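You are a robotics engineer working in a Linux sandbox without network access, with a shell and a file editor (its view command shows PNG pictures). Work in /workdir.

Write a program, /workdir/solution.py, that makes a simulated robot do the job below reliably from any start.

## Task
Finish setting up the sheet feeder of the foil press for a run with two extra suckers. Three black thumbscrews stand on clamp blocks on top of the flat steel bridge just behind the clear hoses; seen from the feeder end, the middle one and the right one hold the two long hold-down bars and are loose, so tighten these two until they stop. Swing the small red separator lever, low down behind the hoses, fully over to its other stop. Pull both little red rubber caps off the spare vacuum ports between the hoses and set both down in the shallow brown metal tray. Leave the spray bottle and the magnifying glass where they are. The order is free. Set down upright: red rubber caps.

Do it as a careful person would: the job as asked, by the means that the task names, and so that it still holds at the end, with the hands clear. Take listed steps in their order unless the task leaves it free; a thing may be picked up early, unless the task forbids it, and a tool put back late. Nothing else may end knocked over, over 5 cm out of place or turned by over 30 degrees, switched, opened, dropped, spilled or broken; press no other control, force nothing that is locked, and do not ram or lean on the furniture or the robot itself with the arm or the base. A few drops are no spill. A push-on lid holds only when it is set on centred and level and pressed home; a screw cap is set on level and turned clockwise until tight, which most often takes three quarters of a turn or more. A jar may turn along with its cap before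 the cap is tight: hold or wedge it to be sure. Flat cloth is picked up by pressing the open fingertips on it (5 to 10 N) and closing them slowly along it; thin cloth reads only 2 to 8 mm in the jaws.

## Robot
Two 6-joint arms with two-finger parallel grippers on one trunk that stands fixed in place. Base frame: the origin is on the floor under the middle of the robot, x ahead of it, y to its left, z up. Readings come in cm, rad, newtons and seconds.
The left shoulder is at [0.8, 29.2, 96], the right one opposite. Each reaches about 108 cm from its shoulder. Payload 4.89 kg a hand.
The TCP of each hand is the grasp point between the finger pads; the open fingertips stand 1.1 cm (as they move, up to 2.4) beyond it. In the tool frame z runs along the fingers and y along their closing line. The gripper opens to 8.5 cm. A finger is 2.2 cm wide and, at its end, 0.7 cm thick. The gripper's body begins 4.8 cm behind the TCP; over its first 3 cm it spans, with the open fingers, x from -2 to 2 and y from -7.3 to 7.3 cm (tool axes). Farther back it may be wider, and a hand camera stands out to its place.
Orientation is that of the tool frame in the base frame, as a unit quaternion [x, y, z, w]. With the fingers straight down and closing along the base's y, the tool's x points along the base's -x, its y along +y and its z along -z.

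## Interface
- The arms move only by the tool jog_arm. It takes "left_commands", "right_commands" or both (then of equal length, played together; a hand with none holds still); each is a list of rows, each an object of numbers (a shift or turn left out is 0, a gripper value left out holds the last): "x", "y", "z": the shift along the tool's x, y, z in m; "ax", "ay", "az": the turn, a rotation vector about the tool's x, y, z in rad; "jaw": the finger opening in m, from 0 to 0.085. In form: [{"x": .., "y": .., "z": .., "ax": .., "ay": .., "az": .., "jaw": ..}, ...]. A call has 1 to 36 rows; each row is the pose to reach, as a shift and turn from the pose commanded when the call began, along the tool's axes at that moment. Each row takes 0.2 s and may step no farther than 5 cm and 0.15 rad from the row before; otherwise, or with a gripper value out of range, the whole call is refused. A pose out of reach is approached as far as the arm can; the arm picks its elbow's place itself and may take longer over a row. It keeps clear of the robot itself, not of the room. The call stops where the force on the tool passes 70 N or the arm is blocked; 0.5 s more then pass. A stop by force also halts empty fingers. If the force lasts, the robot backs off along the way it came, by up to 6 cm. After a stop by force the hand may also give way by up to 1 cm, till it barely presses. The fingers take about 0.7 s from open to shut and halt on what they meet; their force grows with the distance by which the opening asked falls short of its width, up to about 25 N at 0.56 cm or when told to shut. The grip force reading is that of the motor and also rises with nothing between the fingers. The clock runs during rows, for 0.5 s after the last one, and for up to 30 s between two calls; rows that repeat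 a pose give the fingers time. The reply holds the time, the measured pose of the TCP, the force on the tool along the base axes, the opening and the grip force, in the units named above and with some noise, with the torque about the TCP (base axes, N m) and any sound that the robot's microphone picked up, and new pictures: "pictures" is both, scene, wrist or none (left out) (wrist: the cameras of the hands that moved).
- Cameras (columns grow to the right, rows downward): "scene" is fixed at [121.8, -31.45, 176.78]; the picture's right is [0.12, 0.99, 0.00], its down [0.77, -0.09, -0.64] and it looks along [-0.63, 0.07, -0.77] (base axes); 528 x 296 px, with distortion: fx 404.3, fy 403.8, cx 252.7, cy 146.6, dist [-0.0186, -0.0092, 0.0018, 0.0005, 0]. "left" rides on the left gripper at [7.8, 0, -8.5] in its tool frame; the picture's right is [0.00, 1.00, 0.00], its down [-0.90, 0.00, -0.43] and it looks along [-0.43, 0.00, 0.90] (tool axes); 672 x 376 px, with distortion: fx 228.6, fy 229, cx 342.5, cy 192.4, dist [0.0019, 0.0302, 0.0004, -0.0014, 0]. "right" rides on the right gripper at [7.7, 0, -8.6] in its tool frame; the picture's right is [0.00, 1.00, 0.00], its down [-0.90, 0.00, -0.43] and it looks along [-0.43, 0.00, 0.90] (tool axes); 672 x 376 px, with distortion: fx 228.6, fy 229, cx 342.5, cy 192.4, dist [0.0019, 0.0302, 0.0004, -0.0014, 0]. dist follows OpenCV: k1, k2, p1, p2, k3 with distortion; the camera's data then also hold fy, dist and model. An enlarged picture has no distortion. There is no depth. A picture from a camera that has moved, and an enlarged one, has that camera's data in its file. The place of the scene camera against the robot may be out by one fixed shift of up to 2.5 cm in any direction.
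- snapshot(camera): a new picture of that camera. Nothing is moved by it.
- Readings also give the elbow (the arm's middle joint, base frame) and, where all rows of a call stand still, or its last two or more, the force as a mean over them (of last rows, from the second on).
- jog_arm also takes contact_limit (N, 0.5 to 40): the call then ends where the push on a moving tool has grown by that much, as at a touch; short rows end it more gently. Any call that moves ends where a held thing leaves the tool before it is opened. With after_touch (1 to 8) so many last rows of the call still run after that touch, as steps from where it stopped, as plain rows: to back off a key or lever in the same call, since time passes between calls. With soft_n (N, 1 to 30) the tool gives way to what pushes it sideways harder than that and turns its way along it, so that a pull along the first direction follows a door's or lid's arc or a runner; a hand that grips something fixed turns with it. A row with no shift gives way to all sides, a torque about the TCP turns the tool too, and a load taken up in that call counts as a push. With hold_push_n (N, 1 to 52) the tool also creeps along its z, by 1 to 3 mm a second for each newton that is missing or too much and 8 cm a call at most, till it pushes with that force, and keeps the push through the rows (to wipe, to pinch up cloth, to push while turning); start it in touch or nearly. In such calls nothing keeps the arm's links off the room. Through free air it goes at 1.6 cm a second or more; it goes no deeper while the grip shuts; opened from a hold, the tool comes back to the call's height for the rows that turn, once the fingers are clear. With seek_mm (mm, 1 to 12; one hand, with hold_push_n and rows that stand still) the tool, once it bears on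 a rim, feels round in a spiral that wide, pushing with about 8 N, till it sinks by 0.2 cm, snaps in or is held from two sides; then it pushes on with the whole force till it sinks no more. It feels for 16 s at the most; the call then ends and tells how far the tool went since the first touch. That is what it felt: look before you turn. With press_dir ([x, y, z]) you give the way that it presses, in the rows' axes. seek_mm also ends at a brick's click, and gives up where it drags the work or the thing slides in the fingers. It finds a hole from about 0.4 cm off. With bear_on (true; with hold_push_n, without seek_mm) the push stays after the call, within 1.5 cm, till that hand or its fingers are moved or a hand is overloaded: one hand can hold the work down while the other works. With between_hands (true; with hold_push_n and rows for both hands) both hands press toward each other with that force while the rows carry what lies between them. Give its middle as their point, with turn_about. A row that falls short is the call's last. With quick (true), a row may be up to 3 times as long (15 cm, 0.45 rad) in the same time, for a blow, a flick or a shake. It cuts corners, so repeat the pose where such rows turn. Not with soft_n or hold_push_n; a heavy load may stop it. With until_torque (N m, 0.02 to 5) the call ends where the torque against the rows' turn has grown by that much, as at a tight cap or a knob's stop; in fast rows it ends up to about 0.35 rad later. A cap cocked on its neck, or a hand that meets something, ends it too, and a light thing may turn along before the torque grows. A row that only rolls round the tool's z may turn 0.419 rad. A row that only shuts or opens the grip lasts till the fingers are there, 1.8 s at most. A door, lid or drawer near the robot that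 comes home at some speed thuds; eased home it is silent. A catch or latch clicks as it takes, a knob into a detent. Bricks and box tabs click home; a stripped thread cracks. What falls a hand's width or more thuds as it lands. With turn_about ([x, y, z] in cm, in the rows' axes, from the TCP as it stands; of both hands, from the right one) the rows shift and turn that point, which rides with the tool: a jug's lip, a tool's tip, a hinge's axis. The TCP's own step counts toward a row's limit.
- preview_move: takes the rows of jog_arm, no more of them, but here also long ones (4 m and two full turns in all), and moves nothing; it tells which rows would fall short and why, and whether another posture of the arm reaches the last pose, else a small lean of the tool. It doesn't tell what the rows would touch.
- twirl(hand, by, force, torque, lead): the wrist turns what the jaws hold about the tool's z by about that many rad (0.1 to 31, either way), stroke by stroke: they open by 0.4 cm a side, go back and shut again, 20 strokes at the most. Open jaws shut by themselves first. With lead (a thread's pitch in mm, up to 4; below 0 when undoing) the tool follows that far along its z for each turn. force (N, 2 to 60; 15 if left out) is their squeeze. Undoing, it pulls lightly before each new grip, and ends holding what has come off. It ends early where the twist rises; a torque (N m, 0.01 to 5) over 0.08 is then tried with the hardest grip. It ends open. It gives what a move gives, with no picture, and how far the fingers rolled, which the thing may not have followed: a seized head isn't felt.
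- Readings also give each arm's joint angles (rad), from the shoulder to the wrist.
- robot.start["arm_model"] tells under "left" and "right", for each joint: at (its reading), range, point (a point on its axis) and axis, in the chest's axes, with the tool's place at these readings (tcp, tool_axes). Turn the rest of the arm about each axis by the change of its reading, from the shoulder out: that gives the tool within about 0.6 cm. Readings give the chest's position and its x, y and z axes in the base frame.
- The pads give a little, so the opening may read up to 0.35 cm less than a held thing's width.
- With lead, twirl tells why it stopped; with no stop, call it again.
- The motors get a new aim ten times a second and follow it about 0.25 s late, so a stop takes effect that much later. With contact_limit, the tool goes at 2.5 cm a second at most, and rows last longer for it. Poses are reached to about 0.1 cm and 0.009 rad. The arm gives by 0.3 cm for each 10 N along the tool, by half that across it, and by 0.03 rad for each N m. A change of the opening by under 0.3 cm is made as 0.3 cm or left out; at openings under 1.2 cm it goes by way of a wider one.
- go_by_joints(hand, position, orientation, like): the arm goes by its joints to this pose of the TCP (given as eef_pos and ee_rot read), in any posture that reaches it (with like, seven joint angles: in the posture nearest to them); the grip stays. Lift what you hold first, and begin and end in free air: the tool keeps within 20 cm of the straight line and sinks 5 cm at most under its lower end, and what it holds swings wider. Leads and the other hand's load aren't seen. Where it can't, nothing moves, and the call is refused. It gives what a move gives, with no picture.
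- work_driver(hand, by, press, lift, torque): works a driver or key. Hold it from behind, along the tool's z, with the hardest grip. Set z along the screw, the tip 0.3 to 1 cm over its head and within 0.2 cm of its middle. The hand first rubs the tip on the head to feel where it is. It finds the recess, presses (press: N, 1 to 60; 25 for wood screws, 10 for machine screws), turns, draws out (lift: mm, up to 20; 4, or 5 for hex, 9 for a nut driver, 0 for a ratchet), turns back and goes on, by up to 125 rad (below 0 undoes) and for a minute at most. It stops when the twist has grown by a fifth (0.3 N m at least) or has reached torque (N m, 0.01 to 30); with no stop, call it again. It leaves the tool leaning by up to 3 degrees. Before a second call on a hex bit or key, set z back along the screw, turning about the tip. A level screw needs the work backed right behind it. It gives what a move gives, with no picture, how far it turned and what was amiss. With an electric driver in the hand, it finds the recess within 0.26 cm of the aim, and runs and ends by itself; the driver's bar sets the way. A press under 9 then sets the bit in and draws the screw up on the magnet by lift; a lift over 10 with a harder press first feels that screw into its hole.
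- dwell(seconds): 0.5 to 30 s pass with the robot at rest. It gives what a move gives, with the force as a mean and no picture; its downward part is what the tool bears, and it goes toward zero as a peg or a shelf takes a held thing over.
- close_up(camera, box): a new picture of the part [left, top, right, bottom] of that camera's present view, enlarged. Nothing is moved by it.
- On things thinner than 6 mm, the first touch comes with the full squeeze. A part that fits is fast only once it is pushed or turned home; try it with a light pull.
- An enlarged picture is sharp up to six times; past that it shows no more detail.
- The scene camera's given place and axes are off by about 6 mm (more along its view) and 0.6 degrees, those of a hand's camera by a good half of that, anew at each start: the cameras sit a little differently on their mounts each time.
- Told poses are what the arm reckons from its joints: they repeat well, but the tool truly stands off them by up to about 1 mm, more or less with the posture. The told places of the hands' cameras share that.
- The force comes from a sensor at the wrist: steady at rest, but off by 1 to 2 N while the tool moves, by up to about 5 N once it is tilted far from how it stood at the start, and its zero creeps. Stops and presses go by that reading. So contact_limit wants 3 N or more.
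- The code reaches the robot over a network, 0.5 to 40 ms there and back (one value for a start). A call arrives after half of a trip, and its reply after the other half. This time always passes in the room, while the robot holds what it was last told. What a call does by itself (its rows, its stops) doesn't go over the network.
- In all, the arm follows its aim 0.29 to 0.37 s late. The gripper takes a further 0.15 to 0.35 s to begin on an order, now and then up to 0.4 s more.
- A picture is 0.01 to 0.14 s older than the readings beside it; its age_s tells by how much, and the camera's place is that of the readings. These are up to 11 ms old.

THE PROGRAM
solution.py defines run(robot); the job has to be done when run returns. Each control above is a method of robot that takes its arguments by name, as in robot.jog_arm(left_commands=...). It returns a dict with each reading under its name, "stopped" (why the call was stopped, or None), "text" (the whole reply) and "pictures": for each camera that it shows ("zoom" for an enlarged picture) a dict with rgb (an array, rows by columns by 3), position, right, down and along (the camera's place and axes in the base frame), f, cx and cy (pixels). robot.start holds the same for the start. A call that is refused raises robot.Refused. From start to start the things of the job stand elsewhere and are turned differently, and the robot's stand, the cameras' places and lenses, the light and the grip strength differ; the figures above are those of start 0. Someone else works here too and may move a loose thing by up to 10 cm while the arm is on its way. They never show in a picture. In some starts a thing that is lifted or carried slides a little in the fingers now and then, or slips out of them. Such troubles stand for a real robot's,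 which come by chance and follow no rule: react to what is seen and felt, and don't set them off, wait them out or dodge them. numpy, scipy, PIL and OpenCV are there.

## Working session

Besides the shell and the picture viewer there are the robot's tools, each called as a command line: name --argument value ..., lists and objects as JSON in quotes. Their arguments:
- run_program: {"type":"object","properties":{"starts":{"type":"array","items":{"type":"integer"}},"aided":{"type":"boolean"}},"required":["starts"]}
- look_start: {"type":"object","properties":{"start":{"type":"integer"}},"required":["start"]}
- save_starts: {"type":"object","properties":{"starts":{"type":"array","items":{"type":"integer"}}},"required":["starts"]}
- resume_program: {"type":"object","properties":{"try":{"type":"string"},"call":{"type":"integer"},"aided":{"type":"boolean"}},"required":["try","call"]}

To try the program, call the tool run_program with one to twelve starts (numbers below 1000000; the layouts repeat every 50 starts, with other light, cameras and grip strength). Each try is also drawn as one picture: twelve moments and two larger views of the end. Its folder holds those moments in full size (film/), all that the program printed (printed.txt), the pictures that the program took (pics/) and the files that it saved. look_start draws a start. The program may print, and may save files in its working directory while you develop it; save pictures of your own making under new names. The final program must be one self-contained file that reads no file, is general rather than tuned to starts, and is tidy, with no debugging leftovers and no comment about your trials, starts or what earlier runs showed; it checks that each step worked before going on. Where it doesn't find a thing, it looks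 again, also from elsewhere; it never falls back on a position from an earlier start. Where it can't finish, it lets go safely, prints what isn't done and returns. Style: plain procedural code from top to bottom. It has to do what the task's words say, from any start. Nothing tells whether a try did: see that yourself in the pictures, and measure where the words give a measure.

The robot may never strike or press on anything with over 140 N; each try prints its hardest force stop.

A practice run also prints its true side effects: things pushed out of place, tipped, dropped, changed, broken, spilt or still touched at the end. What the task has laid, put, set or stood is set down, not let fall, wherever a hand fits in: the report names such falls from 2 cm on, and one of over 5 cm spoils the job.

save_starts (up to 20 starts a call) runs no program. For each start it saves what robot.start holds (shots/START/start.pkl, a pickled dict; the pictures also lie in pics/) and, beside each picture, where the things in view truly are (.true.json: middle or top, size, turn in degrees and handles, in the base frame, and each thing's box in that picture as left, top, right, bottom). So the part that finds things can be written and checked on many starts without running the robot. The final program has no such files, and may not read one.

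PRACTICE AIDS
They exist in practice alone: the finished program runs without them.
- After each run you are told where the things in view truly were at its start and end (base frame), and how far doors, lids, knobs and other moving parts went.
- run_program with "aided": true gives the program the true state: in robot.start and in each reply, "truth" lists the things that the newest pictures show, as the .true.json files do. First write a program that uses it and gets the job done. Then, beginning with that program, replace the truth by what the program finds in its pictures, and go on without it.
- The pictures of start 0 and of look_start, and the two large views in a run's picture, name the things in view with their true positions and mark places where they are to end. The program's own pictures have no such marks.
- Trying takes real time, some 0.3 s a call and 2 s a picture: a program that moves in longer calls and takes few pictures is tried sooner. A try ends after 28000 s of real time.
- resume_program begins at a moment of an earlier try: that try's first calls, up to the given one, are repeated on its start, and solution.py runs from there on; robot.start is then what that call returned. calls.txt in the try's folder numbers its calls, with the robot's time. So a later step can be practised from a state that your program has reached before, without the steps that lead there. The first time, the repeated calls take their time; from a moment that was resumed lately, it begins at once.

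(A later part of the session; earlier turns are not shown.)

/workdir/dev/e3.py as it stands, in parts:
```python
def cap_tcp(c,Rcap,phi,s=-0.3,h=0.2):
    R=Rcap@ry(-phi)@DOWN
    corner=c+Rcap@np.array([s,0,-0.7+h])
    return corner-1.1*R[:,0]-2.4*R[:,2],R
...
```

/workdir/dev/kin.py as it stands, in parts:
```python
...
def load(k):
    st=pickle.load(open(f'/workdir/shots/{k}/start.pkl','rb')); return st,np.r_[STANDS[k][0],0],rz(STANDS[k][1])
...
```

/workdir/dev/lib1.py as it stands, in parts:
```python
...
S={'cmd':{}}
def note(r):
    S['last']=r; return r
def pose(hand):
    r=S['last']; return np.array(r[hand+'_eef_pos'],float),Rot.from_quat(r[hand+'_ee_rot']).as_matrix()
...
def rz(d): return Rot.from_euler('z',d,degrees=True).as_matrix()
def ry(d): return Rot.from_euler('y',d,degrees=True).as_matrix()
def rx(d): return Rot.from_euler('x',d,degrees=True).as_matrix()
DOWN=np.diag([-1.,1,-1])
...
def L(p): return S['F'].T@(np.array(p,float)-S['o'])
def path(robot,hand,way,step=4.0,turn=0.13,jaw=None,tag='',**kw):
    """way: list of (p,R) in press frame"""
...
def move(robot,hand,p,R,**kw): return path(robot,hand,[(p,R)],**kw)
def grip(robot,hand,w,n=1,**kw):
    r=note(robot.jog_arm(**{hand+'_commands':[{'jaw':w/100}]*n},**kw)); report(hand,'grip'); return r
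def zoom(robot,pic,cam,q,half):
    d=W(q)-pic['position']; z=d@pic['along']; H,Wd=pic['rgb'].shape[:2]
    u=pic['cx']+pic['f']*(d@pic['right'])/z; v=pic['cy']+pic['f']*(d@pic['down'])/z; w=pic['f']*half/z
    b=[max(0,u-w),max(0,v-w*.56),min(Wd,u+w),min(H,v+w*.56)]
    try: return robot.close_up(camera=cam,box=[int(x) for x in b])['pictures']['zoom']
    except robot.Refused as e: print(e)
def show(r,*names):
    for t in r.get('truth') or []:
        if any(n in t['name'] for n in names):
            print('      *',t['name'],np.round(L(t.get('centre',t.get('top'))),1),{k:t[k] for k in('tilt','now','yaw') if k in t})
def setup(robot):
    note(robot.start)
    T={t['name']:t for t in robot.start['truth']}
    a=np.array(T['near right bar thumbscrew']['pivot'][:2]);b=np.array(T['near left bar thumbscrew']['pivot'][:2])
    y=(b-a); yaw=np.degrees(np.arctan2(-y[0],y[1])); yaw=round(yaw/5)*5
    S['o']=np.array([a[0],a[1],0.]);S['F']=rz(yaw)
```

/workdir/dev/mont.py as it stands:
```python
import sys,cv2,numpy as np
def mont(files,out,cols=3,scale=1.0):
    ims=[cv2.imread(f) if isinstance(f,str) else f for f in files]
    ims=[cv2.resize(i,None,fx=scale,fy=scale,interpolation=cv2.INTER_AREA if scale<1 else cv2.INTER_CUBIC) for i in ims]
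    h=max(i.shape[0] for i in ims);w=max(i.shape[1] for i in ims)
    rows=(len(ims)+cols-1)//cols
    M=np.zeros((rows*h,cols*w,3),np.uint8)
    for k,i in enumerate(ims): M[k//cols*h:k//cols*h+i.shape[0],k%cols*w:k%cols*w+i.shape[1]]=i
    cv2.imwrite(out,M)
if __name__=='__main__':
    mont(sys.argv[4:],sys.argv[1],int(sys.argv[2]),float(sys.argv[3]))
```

```bash
cd /workdir; cat > dev/e5.py <<'E'
def slack(p,R):
    b=S['b']; Wc=p-24.2*R[:,2]; d=Wc-b; r=np.hypot(d[0],d[1]); a=np.arctan2(d[1],d[0])+np.arcsin(13.4/r)
    n=np.array([-np.sin(a),np.cos(a),0]); v=np.cross(n,R[:,2]); v/=np.linalg.norm(v); v*=np.sign(v[:2]@d[:2])
    return 81.7-np.linalg.norm(Wc-10*v+13.4*n-b)
def lean(pt,R,off=(0,0,0),m=0.6):
    pt=np.array(pt,float); d=pt-S['b']; ax=np.array([d[1],-d[0],0])/np.hypot(d[0],d[1])
    for t in np.arange(0,70,.5):
        Q=Rot.from_rotvec(ax*np.radians(t)).as_matrix()@R; p=pt-Q@off
        if slack(p,Q)>m: break
    return p,Q
def run(robot):
    setup(robot); h='left'; sc=robot.start['pictures']['scene']
    S['b']=L(np.array(robot.start['arm_model']['left']['point'][0])+robot.start['chest position'])
    p,R=pose('right'); move(robot,'right',L(p)+[0,0,15],R); move(robot,'right',L([32,-42,138]),R)
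    pv=robot.preview_move(left_commands=[{'x':-0.02},{'x':-0.9}]); print({k:v for k,v in pv.items() if k!='pictures'})
    piv=np.array([-8.6,-0.7,91.1])
    def P(a,up=0,dx=0):
        R=ry(14-17*a/40)@rx(-10-4*a/40)@rz(90)@DOWN
        return lean(piv+ry(a)@[-.15,0,3.8]+[dx,0,up],R,(0,1.0,2.4))
    print('near side',P(0)[1][:,1])
    r=path(robot,h,[lean([-26,6,120],DOWN),lean([-18,3,118],rz(90)@DOWN),lean([-10,0,118],rz(90)@DOWN)],jaw=8.5,pictures='wrist',tag='view'); zoom(robot,r['pictures'][h],h,piv+[0,0,3],6)
    r=path(robot,h,[lean([-1,0,116],rz(100)@DOWN),lean([1,-1,108],rz(100)@DOWN),lean([0,-1,102],rz(90)@DOWN)],jaw=2,pictures='wrist',tag='in',step=2)
    r=path(robot,h,[P(25,4)],pictures='wrist',tag='in',step=1)
    r=path(robot,h,[P(0,1.8,-.5)],pictures='wrist',tag='above',step=1); zoom(robot,r['pictures'][h],h,piv+[0,0,3],5); zoom(robot,sc,'scene',piv+[0,0,12],22)
    r=path(robot,h,[P(0,0,-.5)],pictures='wrist',tag='at',step=.5,contact_limit=6); zoom(robot,r['pictures'][h],h,piv+[0,0,3],5)
    f0=np.array(r['left_force'])
    for a in (0,5,10,20,30,35,38,41,44,47):
        r=path(robot,h,[P(a)],tag=f'a{a}',step=.3,pictures='wrist' if a in(20,41) else 'none'); show(r,'lever')
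        if np.linalg.norm(r['left_force']-f0)>10: break
    r=path(robot,h,[P(a,0,-.3),P(a,2.5,-.3),lean([0,-1,102],rz(90)@DOWN),lean([1,-1,108],rz(100)@DOWN),lean([-1,0,116],rz(100)@DOWN),lean([-10,0,118],rz(90)@DOWN)],step=2,tag='out')
    r=grip(robot,h,8.5,pictures='wrist'); zoom(robot,r['pictures'][h],h,piv+[0,0,3],6); show(r,'lever')
    c=np.array([-15.6,11.9,98.2]); Rc=ry(-21)@rz(20); p,R=cap_tcp(c,Rc,45)
    back=-(Rc@ry(-60)@DOWN)[:,2]
    r=path(robot,h,[lean([-20,3,118],rz(45)@DOWN),([-25,8,116],ry(-30)@DOWN),(p+7*back+[0,0,2],R),(p+5*back,R)],jaw=1.7,tag='pre',pictures='wrist'); zoom(robot,r['pictures'][h],h,c,5)
    for d in (3,2,1.5,1,.5,0):
        r=move(robot,h,p+d*back,R,step=0.5,tag=f'd{d}',pictures='wrist' if d in(3,0) else 'none')
        if d in (3,0): zoom(robot,r['pictures'][h],h,c,5); show(r,'cap','cable')
    r=grip(robot,h,0,pictures='wrist'); pic=r['pictures'][h]; zoom(robot,pic,h,c,5); show(r,'cap')
    for d in (0.4,0.8,1.2,1.6):
        r=move(robot,h,p+d*Rc[:,2],R,step=0.2,tag=f'pull{d}')
    r=robot.snapshot(camera=h); show(r,'cap','cable'); zoom(robot,r['pictures'][h],h,c+1.6*Rc[:,2],5)
    p1=p+1.6*Rc[:,2]
    for d in (1,2,3,6):
        r=move(robot,h,p1+d*np.array([-.94,-.34,0]),R,step=1,tag='out',pictures='wrist' if d==6 else 'none'); show(r,'cap','cable')
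    t=np.array([-30.6,-21.5,99.4+0.7]); q,Q=cap_tcp(t,rz(-60),45)
    r=path(robot,h,[(p1+[-8,-3,7],R),(q+[0,10,6],Q),(q+[0,0,5],Q),(q+[0,0,1.5],Q)],tag='over',pictures='both'); show(r,'cap','tray')
    zoom(robot,r['pictures'][h],h,t+[0,0,1.5],5); zoom(robot,sc,'scene',t+[0,8,8],25)
    r=move(robot,h,q+[0,0,-0.5],Q,step=0.1,contact_limit=3,tag='down',pictures='wrist'); show(r,'cap','tray')
    r=grip(robot,h,2.0,pictures='wrist'); show(r,'cap','tray')
    r=move(robot,h,q+[0,0,6],Q,step=1,tag='up',pictures='wrist'); show(r,'cap','tray')
E
cat dev/lib1.py dev/e5.py > solution.py; python3 -c "
import pickle
st=pickle.load(open('shots/0/start.pkl','rb')); print(st.keys()); print(st['arm_model']['left']); print({k:(v if k!='rgb' else v.shape) for k,v in st['pictures']['left'].items()})"
```

```text
dict_keys(['stopped', 'text', 'time_s', 'left_eef_pos', 'left_ee_rot', 'left_force', 'left_torque', 'left_grip_width', 'left_finger_force', 'left_joint angles', 'left_elbow', 'right_eef_pos', 'right_ee_rot', 'right_force', 'right_torque', 'right_grip_width', 'right_finger_force', 'right_joint angles', 'right_elbow', 'chest position', 'chest axes', 'pictures', 'arm_model'])
{'at': [0.3845, 0.00367, 0.0, 1.372, 1.37549, 1.57097, 0.38432], 'range': [[-2.96706, 2.96706], [-1.65806, 1.95477], [0.0, 0.0], [0.03491, 2.86234], [-1.15192, 4.76475], [-2.96706, 2.96706], [-3.05433, 3.05433]], 'point': [[6.0, 42.0, 0.0], [0.82, 29.21, 0.0], [0.82, 29.21, 0.0], [5.88, 41.29, 42.5], [41.53, 26.87, 50.1], [36.77, 15.09, 50.1], [46.04, 11.35, 40.1]], 'axis': [[0.0, 0.0, -1.0], [0.3751, 0.927, 0.0], [0.0, 0.0, 0.0], [0.3751, 0.927, 0.0], [-0.3751, -0.927, 0.0], [0.927, -0.3751, -0.0002], [0.0002, -0.0002, 1.0]], 'slides': [False, False, False, False, False, False, False], 'tcp': [46.04, 11.35,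 25.89], 'tool_axes': [[-1.0, 0.0002, 0.0002], [0.0002, 1.0, 0.0002], [-0.0002, 0.0002, -1.0]]}
{'position': array([ 38.1 ,  11.48, 130.45]), 'right': array([2.e-03, 1.e+00, 5.e-04]), 'down': array([ 0.903 , -0.002 ,  0.4297]), 'along': array([ 4.297e-01, -4.000e-04, -9.030e-01]), 'f': 228.6, 'cx': 342.5, 'cy': 192.4, 'fy': 229.0, 'dist': array([ 0.0019,  0.0302,  0.0004, -0.0014,  0.    ]), 'model': 'radial', 'age_s': 0.052, 'rgb': (376, 672, 3)}
```

run_program --starts '[0,1]' --aided true

```text
start 0: the program crashed; ended at 34 s after 25 calls; force stops 0; side effects: none; picture: runs/008_start0/film.png
truly, at the start (base frame, cm): near left bar thumbscrew middle [89.6, 1.0, 96.8], turned to 60.0 degrees (shut 0.0, open 120.0); red separator lever middle [81.0, -10.5, 92.6], turned to 0.0 degrees (shut 0.0, open 40.0); near right bar thumbscrew middle [89.6, -9.5, 96.9], turned to 60.0 degrees (shut 0.0, open 120.0); right red port cap middle [74.0, -4.8, 98.2], turned -91.0 degrees; shallow parts tray top [59.0, -31.0, 99.4], turned -90.0 degrees; left red port cap middle [74.0, 2.4, 98.2], turned -91.0 degrees; spray bottle middle [43.6, -45.5, 101.5], turned 5.0 degrees; magnifying glass middle [44.0, -62.0, 88.9], turned -85.0 degrees; spray bottle trigger middle [40.0, -45.8, 110.5], turned to -0.0 degrees (shut 0.0, open 20.0); shallow parts tray middle [59.0, -31.0, 99.7], turned -90.0 degrees; left sucker hose middle [75.7, 7.6, 101.2]; middle sucker hose middle [75.7, -2.3, 102.2]; main vacuum hose middle [78.9, -24.5, 101.3]; right sucker hose middle [75.6, -12.9, 101.6]; grey sensor cable middle [81.5, 14.8, 99.1]; blank cream card middle [69.4, -4.0, 87.0], its own corners [[58.9, 10.9, 87.0], [58.9, -18.8, 87.0], [79.9, -18.8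, 87.0], [79.9, 10.9, 87.0]], 100% lying open
truly, at the end (base frame, cm): near left bar thumbscrew middle [89.6, 1.0, 96.8], turned to 60.0 degrees (shut 0.0, open 120.0); red separator lever middle [81.9, -10.5, 92.2], turned to 40.0 degrees (shut 0.0, open 40.0); near right bar thumbscrew middle [89.6, -9.5, 96.9], turned to 60.0 degrees (shut 0.0, open 120.0); right red port cap middle [74.0, -4.8, 98.2], turned -91.0 degrees; shallow parts tray top [59.0, -31.0, 99.4], turned -90.0 degrees; left red port cap middle [74.0, 2.4, 98.2], turned -91.0 degrees; spray bottle middle [43.6, -45.5, 101.5], turned 5.0 degrees; magnifying glass middle [44.0, -62.0, 88.9], turned -85.0 degrees; right sucker hose middle [75.6, -12.9, 101.6]; middle sucker hose middle [75.7, -2.3, 102.2]; main vacuum hose middle [78.9, -24.5, 101.3]; left sucker hose middle [75.7, 7.6, 101.2]; middle strap thumbscrew middle [92.0, -4.5, 93.8], turned to 0.0 degrees (shut 0.0, open 120.0); right strap thumbscrew middle [92.0, -17.0, 94.0], turned to 0.0 degrees (shut 0.0, open 120.0); sheet gap knob middle [89.0, -26.2, 97.3], turned to 0.0 degrees (shut 0.0, open 180.0); bar height thumbscrew middle [92.6, -11.3, 92.8], turned to 0.0 degrees (shut 0.0, open 120.0)
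truly, parts that move: near left bar thumbscrew turns from 0 (shut) to 120 (open) degrees: 60 at the start, 60 to 60 on the way, 60 at the end; red separator lever turns from 0 (shut) to 40 (open) degrees: 0 at the start, 0 to 40 on the way, 40 at the end; near right bar thumbscrew turns from 0 (shut) to 120 (open) degrees: 60 at the start, 60 to 60 on the way, 60 at the end; spray bottle trigger turns from 0 (shut) to 20 (open) degrees: -0 at the start, -0 to -0 on the way, -0 at the end; middle strap thumbscrew turns from 0 (shut) to 120 (open) degrees: 0 at the start, 0 to 0 on the way, 0 at the end; right strap thumbscrew turns from 0 (shut) to 120 (open) degrees: 0 at the start, 0 to 0 on the way, 0 at the end; sheet gap knob turns from 0 (shut) to 180 (open) degrees: 0 at the start, 0 to 0 on the way, 0 at the end; bar height thumbscrew turns from 0 (shut) to 120 (open) degrees: 0 at the start, 0 to 0 on the way, 0 at the end
000e-02  9.717e+01] err [-0.04  0.01  0.02] [-0.003 -0.001  0.002] F [-0.1 -0.1 -0.5] T [-0.02  0.01  0.02] w 2.03 0.0 
      * red separator lever [-8.4 -1.  92.6] {'now': 9.3}
a20     t21.3 at [-6.510e+00  3.000e-02  9.699e+01] err [-0.01  0.04 -0.06] [0.001 0.001 0.004] F [-0.3 -0.1 -0.7] T [-0.02 -0.03  0.02] w 2.03 0.0 
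      * red separator lever [-8.1 -1.  92.5] {'now': 19.4}
a30     t22.4 at [-5.990e+00  1.000e-02  9.684e+01] err [-0.04  0.06  0.02] [-0.004 -0.003 -0.002] F [-0.5  0.  -0.6] T [-0.03 -0.07  0.04] w 2.03 0.0 
      * red separator lever [-7.9 -1.  92.4] {'now': 29.0}
a35     t23.3 at [-5.670e+00 -3.000e-02  9.665e+01] err [ 0.03  0.03 -0.02] [-0.003  0.003 -0.002] F [ 0.1 -0.1 -0.5] T [-0.01  0.    0.01] w 2.03 0.1 
      * red separator lever [-7.8 -1.  92.3] {'now': 35.0}
a38     t24.2 at [-5.610e+00 -3.000e-02  9.654e+01] err [-0.06  0.04 -0.03] [ 0.001  0.002 -0.005] F [-0.1  0.5 -0.2] T [-0.08  0.    0.02] w 2.03 0.1 
      * red separator lever [-7.7 -1.  92.3] {'now': 37.3}
a41     t25.0 at [-5.440e+00 -3.000e-02  9.648e+01] err [-0.03  0.05  0.02] [-0.005  0.003 -0.002] F [-1.3  0.5  0.3] T [0.   0.03 0.01] w 2.09 0.6  heard: click
      * red separator lever [-7.7 -1.  92.2] {'now': 40.0}
a44     t25.9 at [-5.420e+00 -5.000e-02  9.649e+01] err [-0.14  0.04  0.15] [-0.001  0.002 -0.002] F [-3.9  1.   3.1] T [-0.04  0.1   0.01] w 2.12 1.7 
      * red separator lever [-7.7 -1.  92.2] {'now': 40.0}
a47     t26.8 at [-5.42e+00 -5.00e-02  9.65e+01] err [-0.25  0.04  0.29] [-0.006  0.006 -0.003] F [-7.1  1.4  5.7] T [-0.03  0.13  0.02] w 2.15 2.8 
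      * red separator lever [-7.7 -1.  92.2] {'now': 40.0}
out     t31.8 at [-9.9800e+00  2.0000e-02  1.1797e+02] err [ 0.02  0.02 -0.03] [ 0.002 -0.004 -0.001] F [-0.7  0.8  0.2] T [-0.09 -0.11 -0.02] w 2.03 0.1 
grip    t33.4 at [-9.9900e+00  3.0000e-02  1.1798e+02] err [ 0.01  0.03 -0.02] [ 0.    -0.003 -0.001] F [-0.3  0.6 -0.1] T [-0.08 -0.07 -0.03] w 8.53 0.1 
      * red separator lever [-7.7 -1.  92.2] {'now': 40.0}
Traceback (most recent call last):
  File "solution.py", line 88, in run
    c=np.array([-15.6,11.9,98.2]); Rc=ry(-21)@rz(20); p,R=cap_tcp(c,Rc,45)
                                                          ^^^^^^^
NameError: name 'cap_tcp' is not defined

start 1: the program crashed; ended at 35 s after 25 calls; force stops 0; side effects: none; picture: runs/008_start1/film.png
truly, at the start (base frame, cm): near left bar thumbscrew middle [55.6, 71.1, 96.8], turned to 60.0 degrees (shut 0.0, open 120.0); red separator lever middle [57.6, 56.9, 92.6], turned to 0.0 degrees (shut 0.0, open 40.0); near right bar thumbscrew middle [63.0, 63.7, 96.9], turned to 60.0 degrees (shut 0.0, open 120.0); right red port cap middle [48.6, 56.1, 98.2], turned -46.0 degrees; shallow parts tray top [56.6, 26.9, 99.4], turned -45.0 degrees; left red port cap middle [43.6, 61.1, 98.2], turned -46.0 degrees; spray bottle middle [52.6, 7.7, 101.5], turned 48.0 degrees; magnifying glass middle [67.9, -5.7, 88.9], turned -40.0 degrees; spray bottle trigger middle [50.1, 5.0, 110.5], turned to -0.0 degrees (shut 0.0, open 20.0); middle sucker hose middle [48.0, 59.0, 102.2]; right sucker hose middle [55.5, 51.4, 101.6]; left sucker hose middle [41.1, 66.0, 101.2]; shallow parts tray middle [56.6, 26.9, 99.7], turned -45.0 degrees; main vacuum hose middle [66.0, 45.6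, 101.3]; grey sensor cable middle [40.1, 75.2, 99.1]; sucker carriage middle [48.5, 57.9, 90.2], slid to -0.0 (shut 0.0, open 5.0)
truly, at the end (base frame, cm): near left bar thumbscrew middle [55.6, 71.1, 96.8], turned to 60.0 degrees (shut 0.0, open 120.0); red separator lever middle [58.3, 57.6, 92.2], turned to 40.0 degrees (shut 0.0, open 40.0); near right bar thumbscrew middle [63.0, 63.7, 96.9], turned to 60.0 degrees (shut 0.0, open 120.0); right red port cap middle [48.6, 56.1, 98.2], turned -46.0 degrees; shallow parts tray top [56.6, 26.9, 99.4], turned -45.0 degrees; left red port cap middle [43.6, 61.1, 98.2], turned -46.0 degrees; spray bottle middle [52.6, 7.7, 101.5], turned 48.0 degrees; magnifying glass middle [67.9, -5.7, 88.9], turned -40.0 degrees; right sucker hose middle [55.5, 51.4, 101.6]; middle sucker hose middle [48.0, 59.0, 102.2]; main vacuum hose middle [66.0, 45.6, 101.3]; left sucker hose middle [41.1, 66.0, 101.2]; middle strap thumbscrew middle [61.2, 68.9, 93.8], turned to 0.0 degrees (shut 0.0, open 120.0); right strap thumbscrew middle [70.0, 60.1, 94.0], turned to 0.0 degrees (shut 0.0, open 120.0); sheet gap knob middle [74.4, 51.5, 97.3], turned to 0.0 degrees (shut 0.0, open 180.0); bar height thumbscrew middle [66.4, 64.5, 92.8], turned to 0.0 degrees (shut 0.0, open 120.0)
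truly, parts that move: near left bar thumbscrew turns from 0 (shut) to 120 (open) degrees: 60 at the start, 60 to 60 on the way, 60 at the end; red separator lever turns from 0 (shut) to 40 (open) degrees: 0 at the start, 0 to 40 on the way, 40 at the end; near right bar thumbscrew turns from 0 (shut) to 120 (open) degrees: 60 at the start, 60 to 60 on the way, 60 at the end; spray bottle trigger turns from 0 (shut) to 20 (open) degrees: -0 at the start, -0 to -0 on the way, -0 at the end; sucker carriage slides from 0 (shut) to 50 (open) mm: -0 at the start, -0 to -0 on the way, -0 at the end; sucker bar slides from 0 (shut) to 8 (open) mm: -0.2 at the start, -0.2 to -0.2 on the way, -0.2 at the end; middle strap thumbscrew turns from 0 (shut) to 120 (open) degrees: 0 at the start, 0 to 0 on the way, 0 at the end; right strap thumbscrew turns from 0 (shut) to 120 (open) degrees: 0 at the start, 0 to 0 on the way, 0 at the end
   * red separator lever [-8.5 -1.  92.6] {'now': 6.7}
a10     t21.7 at [-6.7  -0.23 97.01] err [-0.    0.02 -0.01] [ 0.003 -0.002  0.   ] F [-0.7 -0.4 -0.4] T [ 0.06 -0.1   0.03] w 2.0 0.0 
      * red separator lever [-8.3 -1.  92.6] {'now': 10.2}
a20     t22.7 at [-6.24 -0.15 96.94] err [-0.02  0.05 -0.02] [ 0.002 -0.004 -0.003] F [-0.1  0.1 -0.4] T [-0.03 -0.03  0.04] w 2.0 0.0 
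      * red separator lever [-8.1 -1.  92.5] {'now': 19.9}
a30     t23.8 at [-5.76 -0.16 96.83] err [ 0.02 -0.    0.05] [-0.002  0.002 -0.004] F [-0.3 -0.4 -0.1] T [ 0.04 -0.03  0.04] w 2.0 0.1 
      * red separator lever [-7.9 -1.  92.4] {'now': 29.5}
a35     t24.6 at [-5.56 -0.12 96.69] err [0.01 0.02 0.04] [-0.002  0.003 -0.005] F [-0.1 -0.7  0. ] T [ 0.08 -0.02  0.04] w 2.0 0.1 
      * red separator lever [-7.8 -1.  92.3] {'now': 34.9}
a38     t25.4 at [-5.46 -0.11 96.57] err [0.01 0.01 0.02] [ 0.    -0.    -0.005] F [-0.2 -0.2 -0.6] T [-0.   -0.01  0.02] w 2.0 0.1  heard: click
      * red separator lever [-7.6 -1.  92.2] {'now': 39.6}
a41     t26.2 at [-5.400e+00 -5.000e-02  9.651e+01] err [-0.03  0.07  0.06] [-0.    -0.002 -0.004] F [-0.  -0.3  0.2] T [ 0.04 -0.01  0.04] w 2.0 0.0 
      * red separator lever [-7.6 -1.  92.2] {'now': 40.0}
a44     t27.1 at [-5.400e+00 -4.000e-02  9.651e+01] err [-0.13  0.07  0.17] [ 0.     0.005 -0.005] F [-5.2  0.8  5.8] T [0.08 0.15 0.02] w 2.08 2.9 
      * red separator lever [-7.6 -1.  92.2] {'now': 40.0}
a47     t27.9 at [-5.400e+00 -3.000e-02  9.651e+01] err [-0.23  0.06  0.3 ] [ 0.001  0.012 -0.005] F [-8.4  2.8  8.1] T [ 0.04  0.33 -0.03] w 2.12 4.4 
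      * red separator lever [-7.6 -1.  92.2] {'now': 40.0}
out     t32.8 at [-1.0000e+01  1.0000e-02  1.1796e+02] err [ 0.    0.01 -0.04] [ 0.006  0.002 -0.   ] F [0.3 0.3 0.3] T [-0.04  0.04  0.01] w 2.0 0.1 
grip    t34.6 at [-9.9900e+00  1.0000e-02  1.1795e+02] err [ 0.01  0.01 -0.05] [ 0.006  0.002 -0.   ] F [0.1 0.5 0.5] T [-0.08  0.02  0.02] w 8.53 0.0 
      * red separator lever [-7.6 -1.  92.2] {'now': 40.0}
Traceback (most recent call last):
  File "solution.py", line 88, in run
    c=np.array([-15.6,11.9,98.2]); Rc=ry(-21)@rz(20); p,R=cap_tcp(c,Rc,45)
                                                          ^^^^^^^
NameError: name 'cap_tcp' is not defined
```

```bash
cd /workdir; head -12 runs/008_start0/printed.txt | cut -c1-700; head -10 runs/008_start1/printed.txt | tail -8| cut -c1-250; cat runs/008_start1/calls.txt | tail -3
python3 - <<'E'
s=open('dev/e5.py').read()
a=s.index("    p,R=pose('right')"); b=s.index("    c=np.array([-15.6,11.9")
e3=open('dev/e3.py').read(); ct=e3[:e3.index('def run')]
s=s[:a]+s[b:]
s=s.replace("    setup(robot); h='left'; sc=robot.start['pictures']['scene']\n","    note(robot.start); S['o']=np.array([63.03,63.69,0]);S['F']=rz(45); h='left'; sc=robot.snapshot(camera='scene')['pictures']['scene']\n")
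s=s.replace("np.array(robot.start['arm_model']['left']['point'][0])+robot.start['chest position']","[6,42,96]")
open('dev/e6.py','w').write("np.set_printoptions(suppress=True)\n"+ct+s)
E
cat dev/lib1.py dev/e6.py > solution.py
```

```text
        t1.6 at [-41.77 -19.66 141.29] err [-0.03  0.02 -0.01] [-0.    -0.004  0.   ] F [ 0.   0.2 -0.3] T [-0.03  0.   -0.01] w 8.53 0.1 
        t3.4 at [-57.58 -32.48 137.99] err [ 0.02  0.02 -0.01] [ 0.004 -0.002 -0.   ] F [0.4 0.4 0.2] T [-0.06  0.05  0.  ] w 8.53 0.1 
{'stopped': None, 'text': 'left hand would fall short: row 2 (row 2: joint 3 at its end (1 is at the shoulder); short by 60.6 cm and 0.0 rad; no clear posture reaches the last pose from here)', 'left hand would fall short': 'row 2 (row 2: joint 3 at its end (1 is at the shoulder); short by 60.6 cm and 0.0 rad; no clear posture reaches the last pose from here)', 'truth': [{'name': 'near left bar thumbscrew', 'centre': [89.6, 1.0, 96.8], 'handles': [[89.6, 1.0, 97.1]], 'moves': 'turns', 'axis': [0.0, 0.0, 1.0], 'pivot': [89.6, 1.0, 97.3], 'now': 60.0, 'shut_open': [0.0, 120.0]}, {'name': 'red separator lever', 'centre': [81.0, -10.5, 92.6], 'handles': [[81.0, -10.2, 95.0]], 'moves': 'turns', '
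near side [-0.9991871   0.02014097  0.03492117]
view    t8.6 at [-1.0050e+01  8.0000e-02  1.1803e+02] err [-0.05  0.08  0.03] [0.003 0.001 0.003] F [-1.  1.  0.] T [-0.13 -0.16 -0.02] w 8.53 0.0 
in      t12.2 at [-2.0000e-02 -9.7000e-01  1.0196e+02] err [-0.02  0.03 -0.04] [-0. -0. -0.] F [-0.7  0.7  0.5] T [-0.07 -0.08 -0.02] w 2.03 0.1 
in      t14.3 at [-6.27e+00  7.00e-02  1.01e+02] err [0.02 0.05 0.04] [-0.    -0.     0.003] F [-0.3  0.3 -0.4] T [-0.05 -0.04  0.02] w 2.03 0.1 
above   t15.7 at [-8.11e+00  8.00e-02  9.90e+01] err [0.06 0.04 0.05] [-0.002 -0.001  0.005] F [ 0.1 -0.3 -0.2] T [0.02 0.03 0.  ] w 2.03 0.2 
at      t17.3 at [-8.120e+00  7.000e-02  9.713e+01] err [ 0.    0.06 -0.  ] [-0.004 -0.001  0.002] F [-0.2 -0.2 -0.6] T [ 0.   -0.01  0.03] w 2.03 0.0 
a0      t18.4 at [-7.660e+00  9.000e-02  9.717e+01] err [-0.    0.06  0.03] [0.004 0.004 0.004] F [ 0.  -0.2 -0.4] T [-0.01  0.02  0.02] w 2.03 0.0 
      * red separator lever [-8.6 -1.  92.6] {'now': 0.3}
a5      t19.3 at [-7.370e+00  8.000e-02  9.718e+01] err [-0.01  0.06  0.02] [-0.005  0.002 -0.003] F [ 0.   0.2 -0.3] T [-0.06  0.02  0.01] w 2.03 0.1 
{'stopped': None, 'text': 'left hand would fall short: row 2 (row 2: joint 3 at its end (1 is at the shoulder); short by 59.7 cm and 0.0 rad; no clear posture reaches the last pose from here)', 'left hand would fall short': 'row 2 (row 2: joint 3 at 
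near side [-9.70295726e-01  2.18671248e-16  2.41921896e-01]
view    t10.7 at [-10.     0.   117.97] err [ 0.   -0.   -0.03] [ 0.002  0.005 -0.   ] F [-0.1  0.1  0. ] T [-0.02  0.02  0.01] w 8.53 0.0 
in      t14.2 at [ 7.0000e-02 -9.3000e-01  1.0197e+02] err [ 0.07  0.07 -0.03] [-0.001  0.002 -0.003] F [-0.1  0.5  0.7] T [-0.09  0.01  0.02] w 2.0 0.1 
in      t16.2 at [ -6.    -0.21 100.88] err [-0.   -0.03 -0.01] [ 0.004 -0.002 -0.003] F [ 0.1 -0.   0.2] T [0.   0.04 0.02] w 2.0 0.0 
above   t17.5 at [-7.72 -0.25 98.76] err [-0.01  0.03  0.01] [ 0.004 -0.001  0.003] F [ 0.1  0.8 -0.2] T [-0.07  0.03  0.04] w 2.0 0.0 
at      t18.9 at [-7.7  -0.25 96.95] err [ 0.01  0.04 -0.  ] [ 0.004 -0.001  0.003] F [-0.4  0.3  0. ] T [-0.04 -0.04  0.07] w 2.0 0.1 
a0      t20.0 at [-7.18 -0.29 96.94] err [ 0.03 -0.01 -0.01] [ 0.004 -0.001  0.003] F [-0.6  0.  -0.7] T [-0.03 -0.04  0.05] w 2.0 0.1 
23 32.8 s jog_arm
24 34.6 s jog_arm
25 34.6 s close_up
```

resume_program --try "008_start1" --call 25 --aided true

```text
start 1: the program ran to its end; ended at 67 s after 29 calls; force stops 0; side effects: none; picture: runs/009_start1/film.png
truly, at the start (base frame, cm): near left bar thumbscrew middle [55.6, 71.1, 96.8], turned to 60.0 degrees (shut 0.0, open 120.0); red separator lever middle [57.6, 56.9, 92.6], turned to 0.0 degrees (shut 0.0, open 40.0); near right bar thumbscrew middle [63.0, 63.7, 96.9], turned to 60.0 degrees (shut 0.0, open 120.0); right red port cap middle [48.6, 56.1, 98.2], turned -46.0 degrees; shallow parts tray top [56.6, 26.9, 99.4], turned -45.0 degrees; left red port cap middle [43.6, 61.1, 98.2], turned -46.0 degrees; spray bottle middle [52.6, 7.7, 101.5], turned 48.0 degrees; magnifying glass middle [67.9, -5.7, 88.9], turned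 -40.0 degrees; spray bottle trigger middle [50.1, 5.0, 110.5], turned to -0.0 degrees (shut 0.0, open 20.0); middle sucker hose middle [48.0, 59.0, 102.2]; right sucker hose middle [55.5, 51.4, 101.6]; left sucker hose middle [41.1, 66.0, 101.2]; shallow parts tray middle [56.6, 26.9, 99.7], turned -45.0 degrees; main vacuum hose middle [66.0, 45.6, 101.3]; grey sensor cable middle [40.1, 75.2, 99.1]; sucker carriage middle [48.5, 57.9, 90.2], slid to -0.0 (shut 0.0, open 5.0)
truly, at the end (base frame, cm): near left bar thumbscrew middle [55.6, 71.1, 96.8], turned to 60.0 degrees (shut 0.0, open 120.0); red separator lever middle [58.3, 57.6, 92.2], turned to 40.0 degrees (shut 0.0, open 40.0); near right bar thumbscrew middle [63.0, 63.7, 96.9], turned to 60.0 degrees (shut 0.0, open 120.0); shallow parts tray top [56.6, 26.9, 99.4], turned -45.0 degrees; left red port cap middle [56.7, 26.8, 100.2], turned -124.0 degrees; spray bottle middle [52.6, 7.7, 101.5], turned 48.0 degrees; magnifying glass middle [67.9, -5.7, 88.9], turned -40.0 degrees; shallow parts tray middle [56.6, 26.9, 99.7], turned -45.0 degrees; main vacuum hose middle [66.0, 45.6, 101.3]; spray bottle trigger middle [50.1, 5.0, 110.5], turned to -0.0 degrees (shut 0.0, open 20.0); right sucker hose middle [55.5, 51.4, 101.6]; ruler middle [72.8, 23.3, 88.1], turned 44.0 degrees; sheet gap knob middle [74.4, 51.5, 97.3], turned to 0.0 degrees (shut 0.0, open 180.0); middle sucker hose middle [48.0, 59.0, 102.2]; blank cream card middle [44.8, 53.3, 87.0], its own corners [[26.9, 56.4, 87.0], [47.9, 35.4, 87.0], [62.7, 50.3, 87.0], [41.7, 71.3, 87.0]], 100% lying open; sucker bar middle [49.2, 56.6, 89.8], slid to -0.02 (shut 0.0, open 0.8)
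truly, parts that move: near left bar thumbscrew turns from 0 (shut) to 120 (open) degrees: 60 at the start, 60 to 60 on the way, 60 at the end; red separator lever turns from 0 (shut) to 40 (open) degrees: 0 at the start, 0 to 40 on the way, 40 at the end; near right bar thumbscrew turns from 0 (shut) to 120 (open) degrees: 60 at the start, 60 to 60 on the way, 60 at the end; spray bottle trigger turns from 0 (shut) to 20 (open) degrees: -0 at the start, -0 to -0 on the way, -0 at the end; sucker carriage slides from 0 (shut) to 50 (open) mm: -0 at the start, -0 to -0 on the way, -0 at the end; sucker bar slides from 0 (shut) to 8 (open) mm: -0.2 at the start, -0.2 to -0.2 on the way, -0.2 at the end; middle strap thumbscrew turns from 0 (shut) to 120 (open) degrees: 0 at the start, 0 to 0 on the way, 0 at the end; right strap thumbscrew turns from 0 (shut) to 120 (open) degrees: 0 at the start, 0 to 0 on the way, 0 at the end
-0.01] [-0.001 -0.002 -0.001] F [ 0.4 -0.4  1.9] T [-0.08  0.25  0.06] w 1.08 36.8 
      * right red port cap [-15.6   4.8  98.2] {'tilt': 21, 'yaw': -46.0}
      * left red port cap [-18.8  10.8  99.6] {'tilt': 20, 'yaw': -44.0}
out     t55.8 at [-23.49   9.38 101.08] err [ 0.1  -0.07 -0.05] [-0.    -0.001 -0.002] F [-0.3  0.   2.3] T [-0.11  0.25 -0.01] w 1.08 36.9 
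      * right red port cap [-15.6   4.8  98.2] {'tilt': 21, 'yaw': -46.0}
      * left red port cap [-21.7   9.8  99.6] {'tilt': 20, 'yaw': -44.0}
over    t60.1 at [-31.25 -20.51 103.66] err [-0.04 -0.07  0.09] [ 0.    -0.003 -0.002] F [ 0.8 -1.7 -0.5] T [0.08 0.03 0.05] w 1.08 36.7 
      * right red port cap [-15.6   4.8  98.2] {'tilt': 21, 'yaw': -46.0}
      * shallow parts tray [-30.6 -21.5  99.4] {'yaw': -45.0}
      * left red port cap [-30.6 -21.6 101.6] {'tilt': 1, 'yaw': -124.0}
      * shallow parts tray [-30.6 -21.5  99.7] {'tilt': 1, 'yaw': -45.0}
down    t64.0 at [-31.2  -20.5  102.24] err [ 0.   -0.05  0.67] [ 0.002 -0.004  0.001] F [ 0.7 -2.   0.5] T [ 0.1 -0.   0.1] w 1.08 36.1 stopped in row 17 (left hand): the force on the tool changed by as much as was asked; the commanded pose now lies on the row's line, as far along as the tool got stopped in row 17 (left hand): the force on the tool changed by as much as was asked; the commanded pose now lies on the row's line, as far along as the tool got
      * right red port cap [-15.6   4.8  98.2] {'tilt': 21, 'yaw': -46.0}
      * shallow parts tray [-30.6 -21.5  99.4] {'yaw': -45.0}
      * left red port cap [-30.6 -21.6 100.2] {'tilt': 1, 'yaw': -124.0}
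      * shallow parts tray [-30.6 -21.5  99.7] {'tilt': 1, 'yaw': -45.0}
grip    t65.1 at [-31.2  -20.5  102.24] err [0. 0. 0.] [0. 0. 0.] F [ 0.8 -1.8  0.2] T [0.14 0.06 0.09] w 2.0 0.0 
      * right red port cap [-15.6   4.8  98.2] {'tilt': 21, 'yaw': -46.0}
      * shallow parts tray [-30.6 -21.5  99.4] {'yaw': -45.0}
      * left red port cap [-30.6 -21.6 100.2] {'tilt': 1, 'yaw': -124.0}
      * shallow parts tray [-30.6 -21.5  99.7] {'tilt': 1, 'yaw': -45.0}
up      t66.9 at [-31.14 -20.36 108.07] err [ 0.07  0.08 -0.  ] [-0.006  0.002  0.001] F [ 0.4 -1.1 -1. ] T [-0.01 -0.02  0.05] w 2.0 0.0 
      * right red port cap [-15.6   4.8  98.2] {'tilt': 21, 'yaw': -46.0}
      * shallow parts tray [-30.6 -21.5  99.4] {'yaw': -45.0}
      * left red port cap [-30.6 -21.6 100.2] {'tilt': 1, 'yaw': -124.0}
      * shallow parts tray [-30.6 -21.5  99.7] {'tilt': 1, 'yaw': -45.0}
```

```bash
cd /workdir; cut -c1-170 runs/009_start1/printed.txt | grep -v 'right red' | head -40; P=runs/009_start1/pics; ls $P | grep png | tr '\n' ' '; python3 dev/mont.py /tmp/m.png 3 0.75 $(ls $P/*.png | tail -21 | head -18)
```

```text
pre     t39.8 at [-22.03   9.98 100.44] err [ 0.04 -0.02 -0.07] [-0.002  0.001 -0.003] F [-0.4 -0.4  2.2] T [-0.11  0.22  0.05] w 1.72 0.0 
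d3      t41.5 at [-20.13  10.57 100.07] err [ 0.06 -0.02 -0.09] [-0.001 -0.    -0.001] F [-0.4 -0.4  2.5] T [-0.11  0.25  0.01] w 1.72 0.0 
      * left red port cap [-15.6  11.9  98.2] {'tilt': 21, 'yaw': -46.0}
d2      t42.7 at [-19.18  10.86  99.97] err [ 0.08 -0.03 -0.01] [-0.001 -0.    -0.001] F [-1.1 -1.1  1.7] T [-0.06  0.13  0.09] w 1.72 0.1 
d1.5    t43.6 at [-18.75  11.02  99.89] err [ 0.03 -0.02 -0.01] [-0.001 -0.    -0.001] F [-1.  -0.4  2. ] T [-0.08  0.16  0.03] w 1.72 0.0 
d1      t44.6 at [-18.25  11.09  99.76] err [ 0.07 -0.09 -0.05] [-0.001 -0.    -0.001] F [-2.1 -0.4  2.6] T [-0.09  0.25  0.08] w 1.68 0.1 
d0.5    t45.4 at [-17.85  11.33  99.69] err [-0.01  0.   -0.03] [-0.001 -0.    -0.001] F [-4.2  0.3  3.2] T [-0.12  0.23 -0.02] w 1.68 0.0 
d0      t46.3 at [-17.41  11.51  99.65] err [-0.03  0.03  0.02] [-0.001 -0.    -0.001] F [-4.5  1.6  3.3] T [-0.11  0.21  0.03] w 1.68 0.1 
      * left red port cap [-15.6  11.9  98.2] {'tilt': 21, 'yaw': -46.0}
grip    t47.5 at [-17.41  11.51  99.69] err [-0.03  0.03  0.06] [ 0.001 -0.001  0.   ] F [-2.8  1.3  4.9] T [-0.12  0.25  0.02] w 1.08 36.9 
      * left red port cap [-15.6  11.9  98.2] {'tilt': 21, 'yaw': -45.0}
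pull0.4 t48.6 at [-17.47  11.47  99.96] err [ 0.06 -0.01 -0.05] [0.001 0.001 0.001] F [-1.3  0.4  0.3] T [-0.05  0.19  0.08] w 1.08 36.8  heard: pop
pull0.8 t49.8 at [-17.61  11.42 100.28] err [ 0.05 -0.06 -0.1 ] [-0.001 -0.    -0.001] F [ 0.7 -1.8  0.7] T [-0.04  0.24  0.12] w 1.08 36.7 
pull1.2 t50.8 at [-17.72  11.43 100.68] err [ 0.09 -0.06 -0.07] [-0.001 -0.    -0.001] F [ 0.8 -1.6  0.1] T [-0.04  0.23  0.1 ] w 1.08 36.6 
pull1.6 t52.1 at [-17.84  11.42 101.06] err [ 0.11 -0.06 -0.07] [-0.001 -0.    -0.001] F [ 0.1 -1.2  0.5] T [-0.08  0.21  0.03] w 1.08 36.8 
      * left red port cap [-16.   11.8  99.6] {'tilt': 20, 'yaw': -44.0}
out     t53.0 at [-18.84  11.09 101.07] err [ 0.05 -0.06 -0.06] [-0.001 -0.    -0.001] F [ 0.5 -0.8  1.2] T [-0.07  0.27  0.08] w 1.08 37.2 
      * left red port cap [-17.   11.5  99.6] {'tilt': 20, 'yaw': -44.0}
out     t53.8 at [-19.71  10.78 101.12] err [ 0.12 -0.03 -0.01] [-0.001 -0.    -0.001] F [ 0.4 -0.6  1.4] T [-0.06  0.28  0.07] w 1.08 37.0 
      * left red port cap [-17.9  11.1  99.6] {'tilt': 20, 'yaw': -44.0}
out     t54.6 at [-20.68  10.42 101.12] err [ 0.09 -0.04 -0.01] [-0.001 -0.002 -0.001] F [ 0.4 -0.4  1.9] T [-0.08  0.25  0.06] w 1.08 36.8 
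      * left red port cap [-18.8  10.8  99.6] {'tilt': 20, 'yaw': -44.0}
out     t55.8 at [-23.49   9.38 101.08] err [ 0.1  -0.07 -0.05] [-0.    -0.001 -0.002] F [-0.3  0.   2.3] T [-0.11  0.25 -0.01] w 1.08 36.9 
      * left red port cap [-21.7   9.8  99.6] {'tilt': 20, 'yaw': -44.0}
over    t60.1 at [-31.25 -20.51 103.66] err [-0.04 -0.07  0.09] [ 0.    -0.003 -0.002] F [ 0.8 -1.7 -0.5] T [0.08 0.03 0.05] w 1.08 36.7 
      * shallow parts tray [-30.6 -21.5  99.4] {'yaw': -45.0}
      * left red port cap [-30.6 -21.6 101.6] {'tilt': 1, 'yaw': -124.0}
      * shallow parts tray [-30.6 -21.5  99.7] {'tilt': 1, 'yaw': -45.0}
down    t64.0 at [-31.2  -20.5  102.24] err [ 0.   -0.05  0.67] [ 0.002 -0.004  0.001] F [ 0.7 -2.   0.5] T [ 0.1 -0.   0.1] w 1.08 36.1 stopped in row 17 (left hand): th
      * shallow parts tray [-30.6 -21.5  99.4] {'yaw': -45.0}
      * left red port cap [-30.6 -21.6 100.2] {'tilt': 1, 'yaw': -124.0}
      * shallow parts tray [-30.6 -21.5  99.7] {'tilt': 1, 'yaw': -45.0}
grip    t65.1 at [-31.2  -20.5  102.24] err [0. 0. 0.] [0. 0. 0.] F [ 0.8 -1.8  0.2] T [0.14 0.06 0.09] w 2.0 0.0 
      * shallow parts tray [-30.6 -21.5  99.4] {'yaw': -45.0}
      * left red port cap [-30.6 -21.6 100.2] {'tilt': 1, 'yaw': -124.0}
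      * shallow parts tray [-30.6 -21.5  99.7] {'tilt': 1, 'yaw': -45.0}
up      t66.9 at [-31.14 -20.36 108.07] err [ 0.07  0.08 -0.  ] [-0.006  0.002  0.001] F [ 0.4 -1.1 -1. ] T [-0.01 -0.02  0.05] w 2.0 0.0 
      * shallow parts tray [-30.6 -21.5  99.4] {'yaw': -45.0}
      * left red port cap [-30.6 -21.6 100.2] {'tilt': 1, 'yaw': -124.0}
      * shallow parts tray [-30.6 -21.5  99.7] {'tilt': 1, 'yaw': -45.0}
032_zoom.png 033_scene.png 034_left.png 036_zoom.png 037_left.png 038_zoom.png 044_left.png 045_zoom.png 046_left.png 047_zoom.png 053_left.png 054_zoom.png 058_left.png 059_left.png 059_scene.png 060_zoom.png 061_zoom.png 062_left.png 063_left.png 064_left.png 
```

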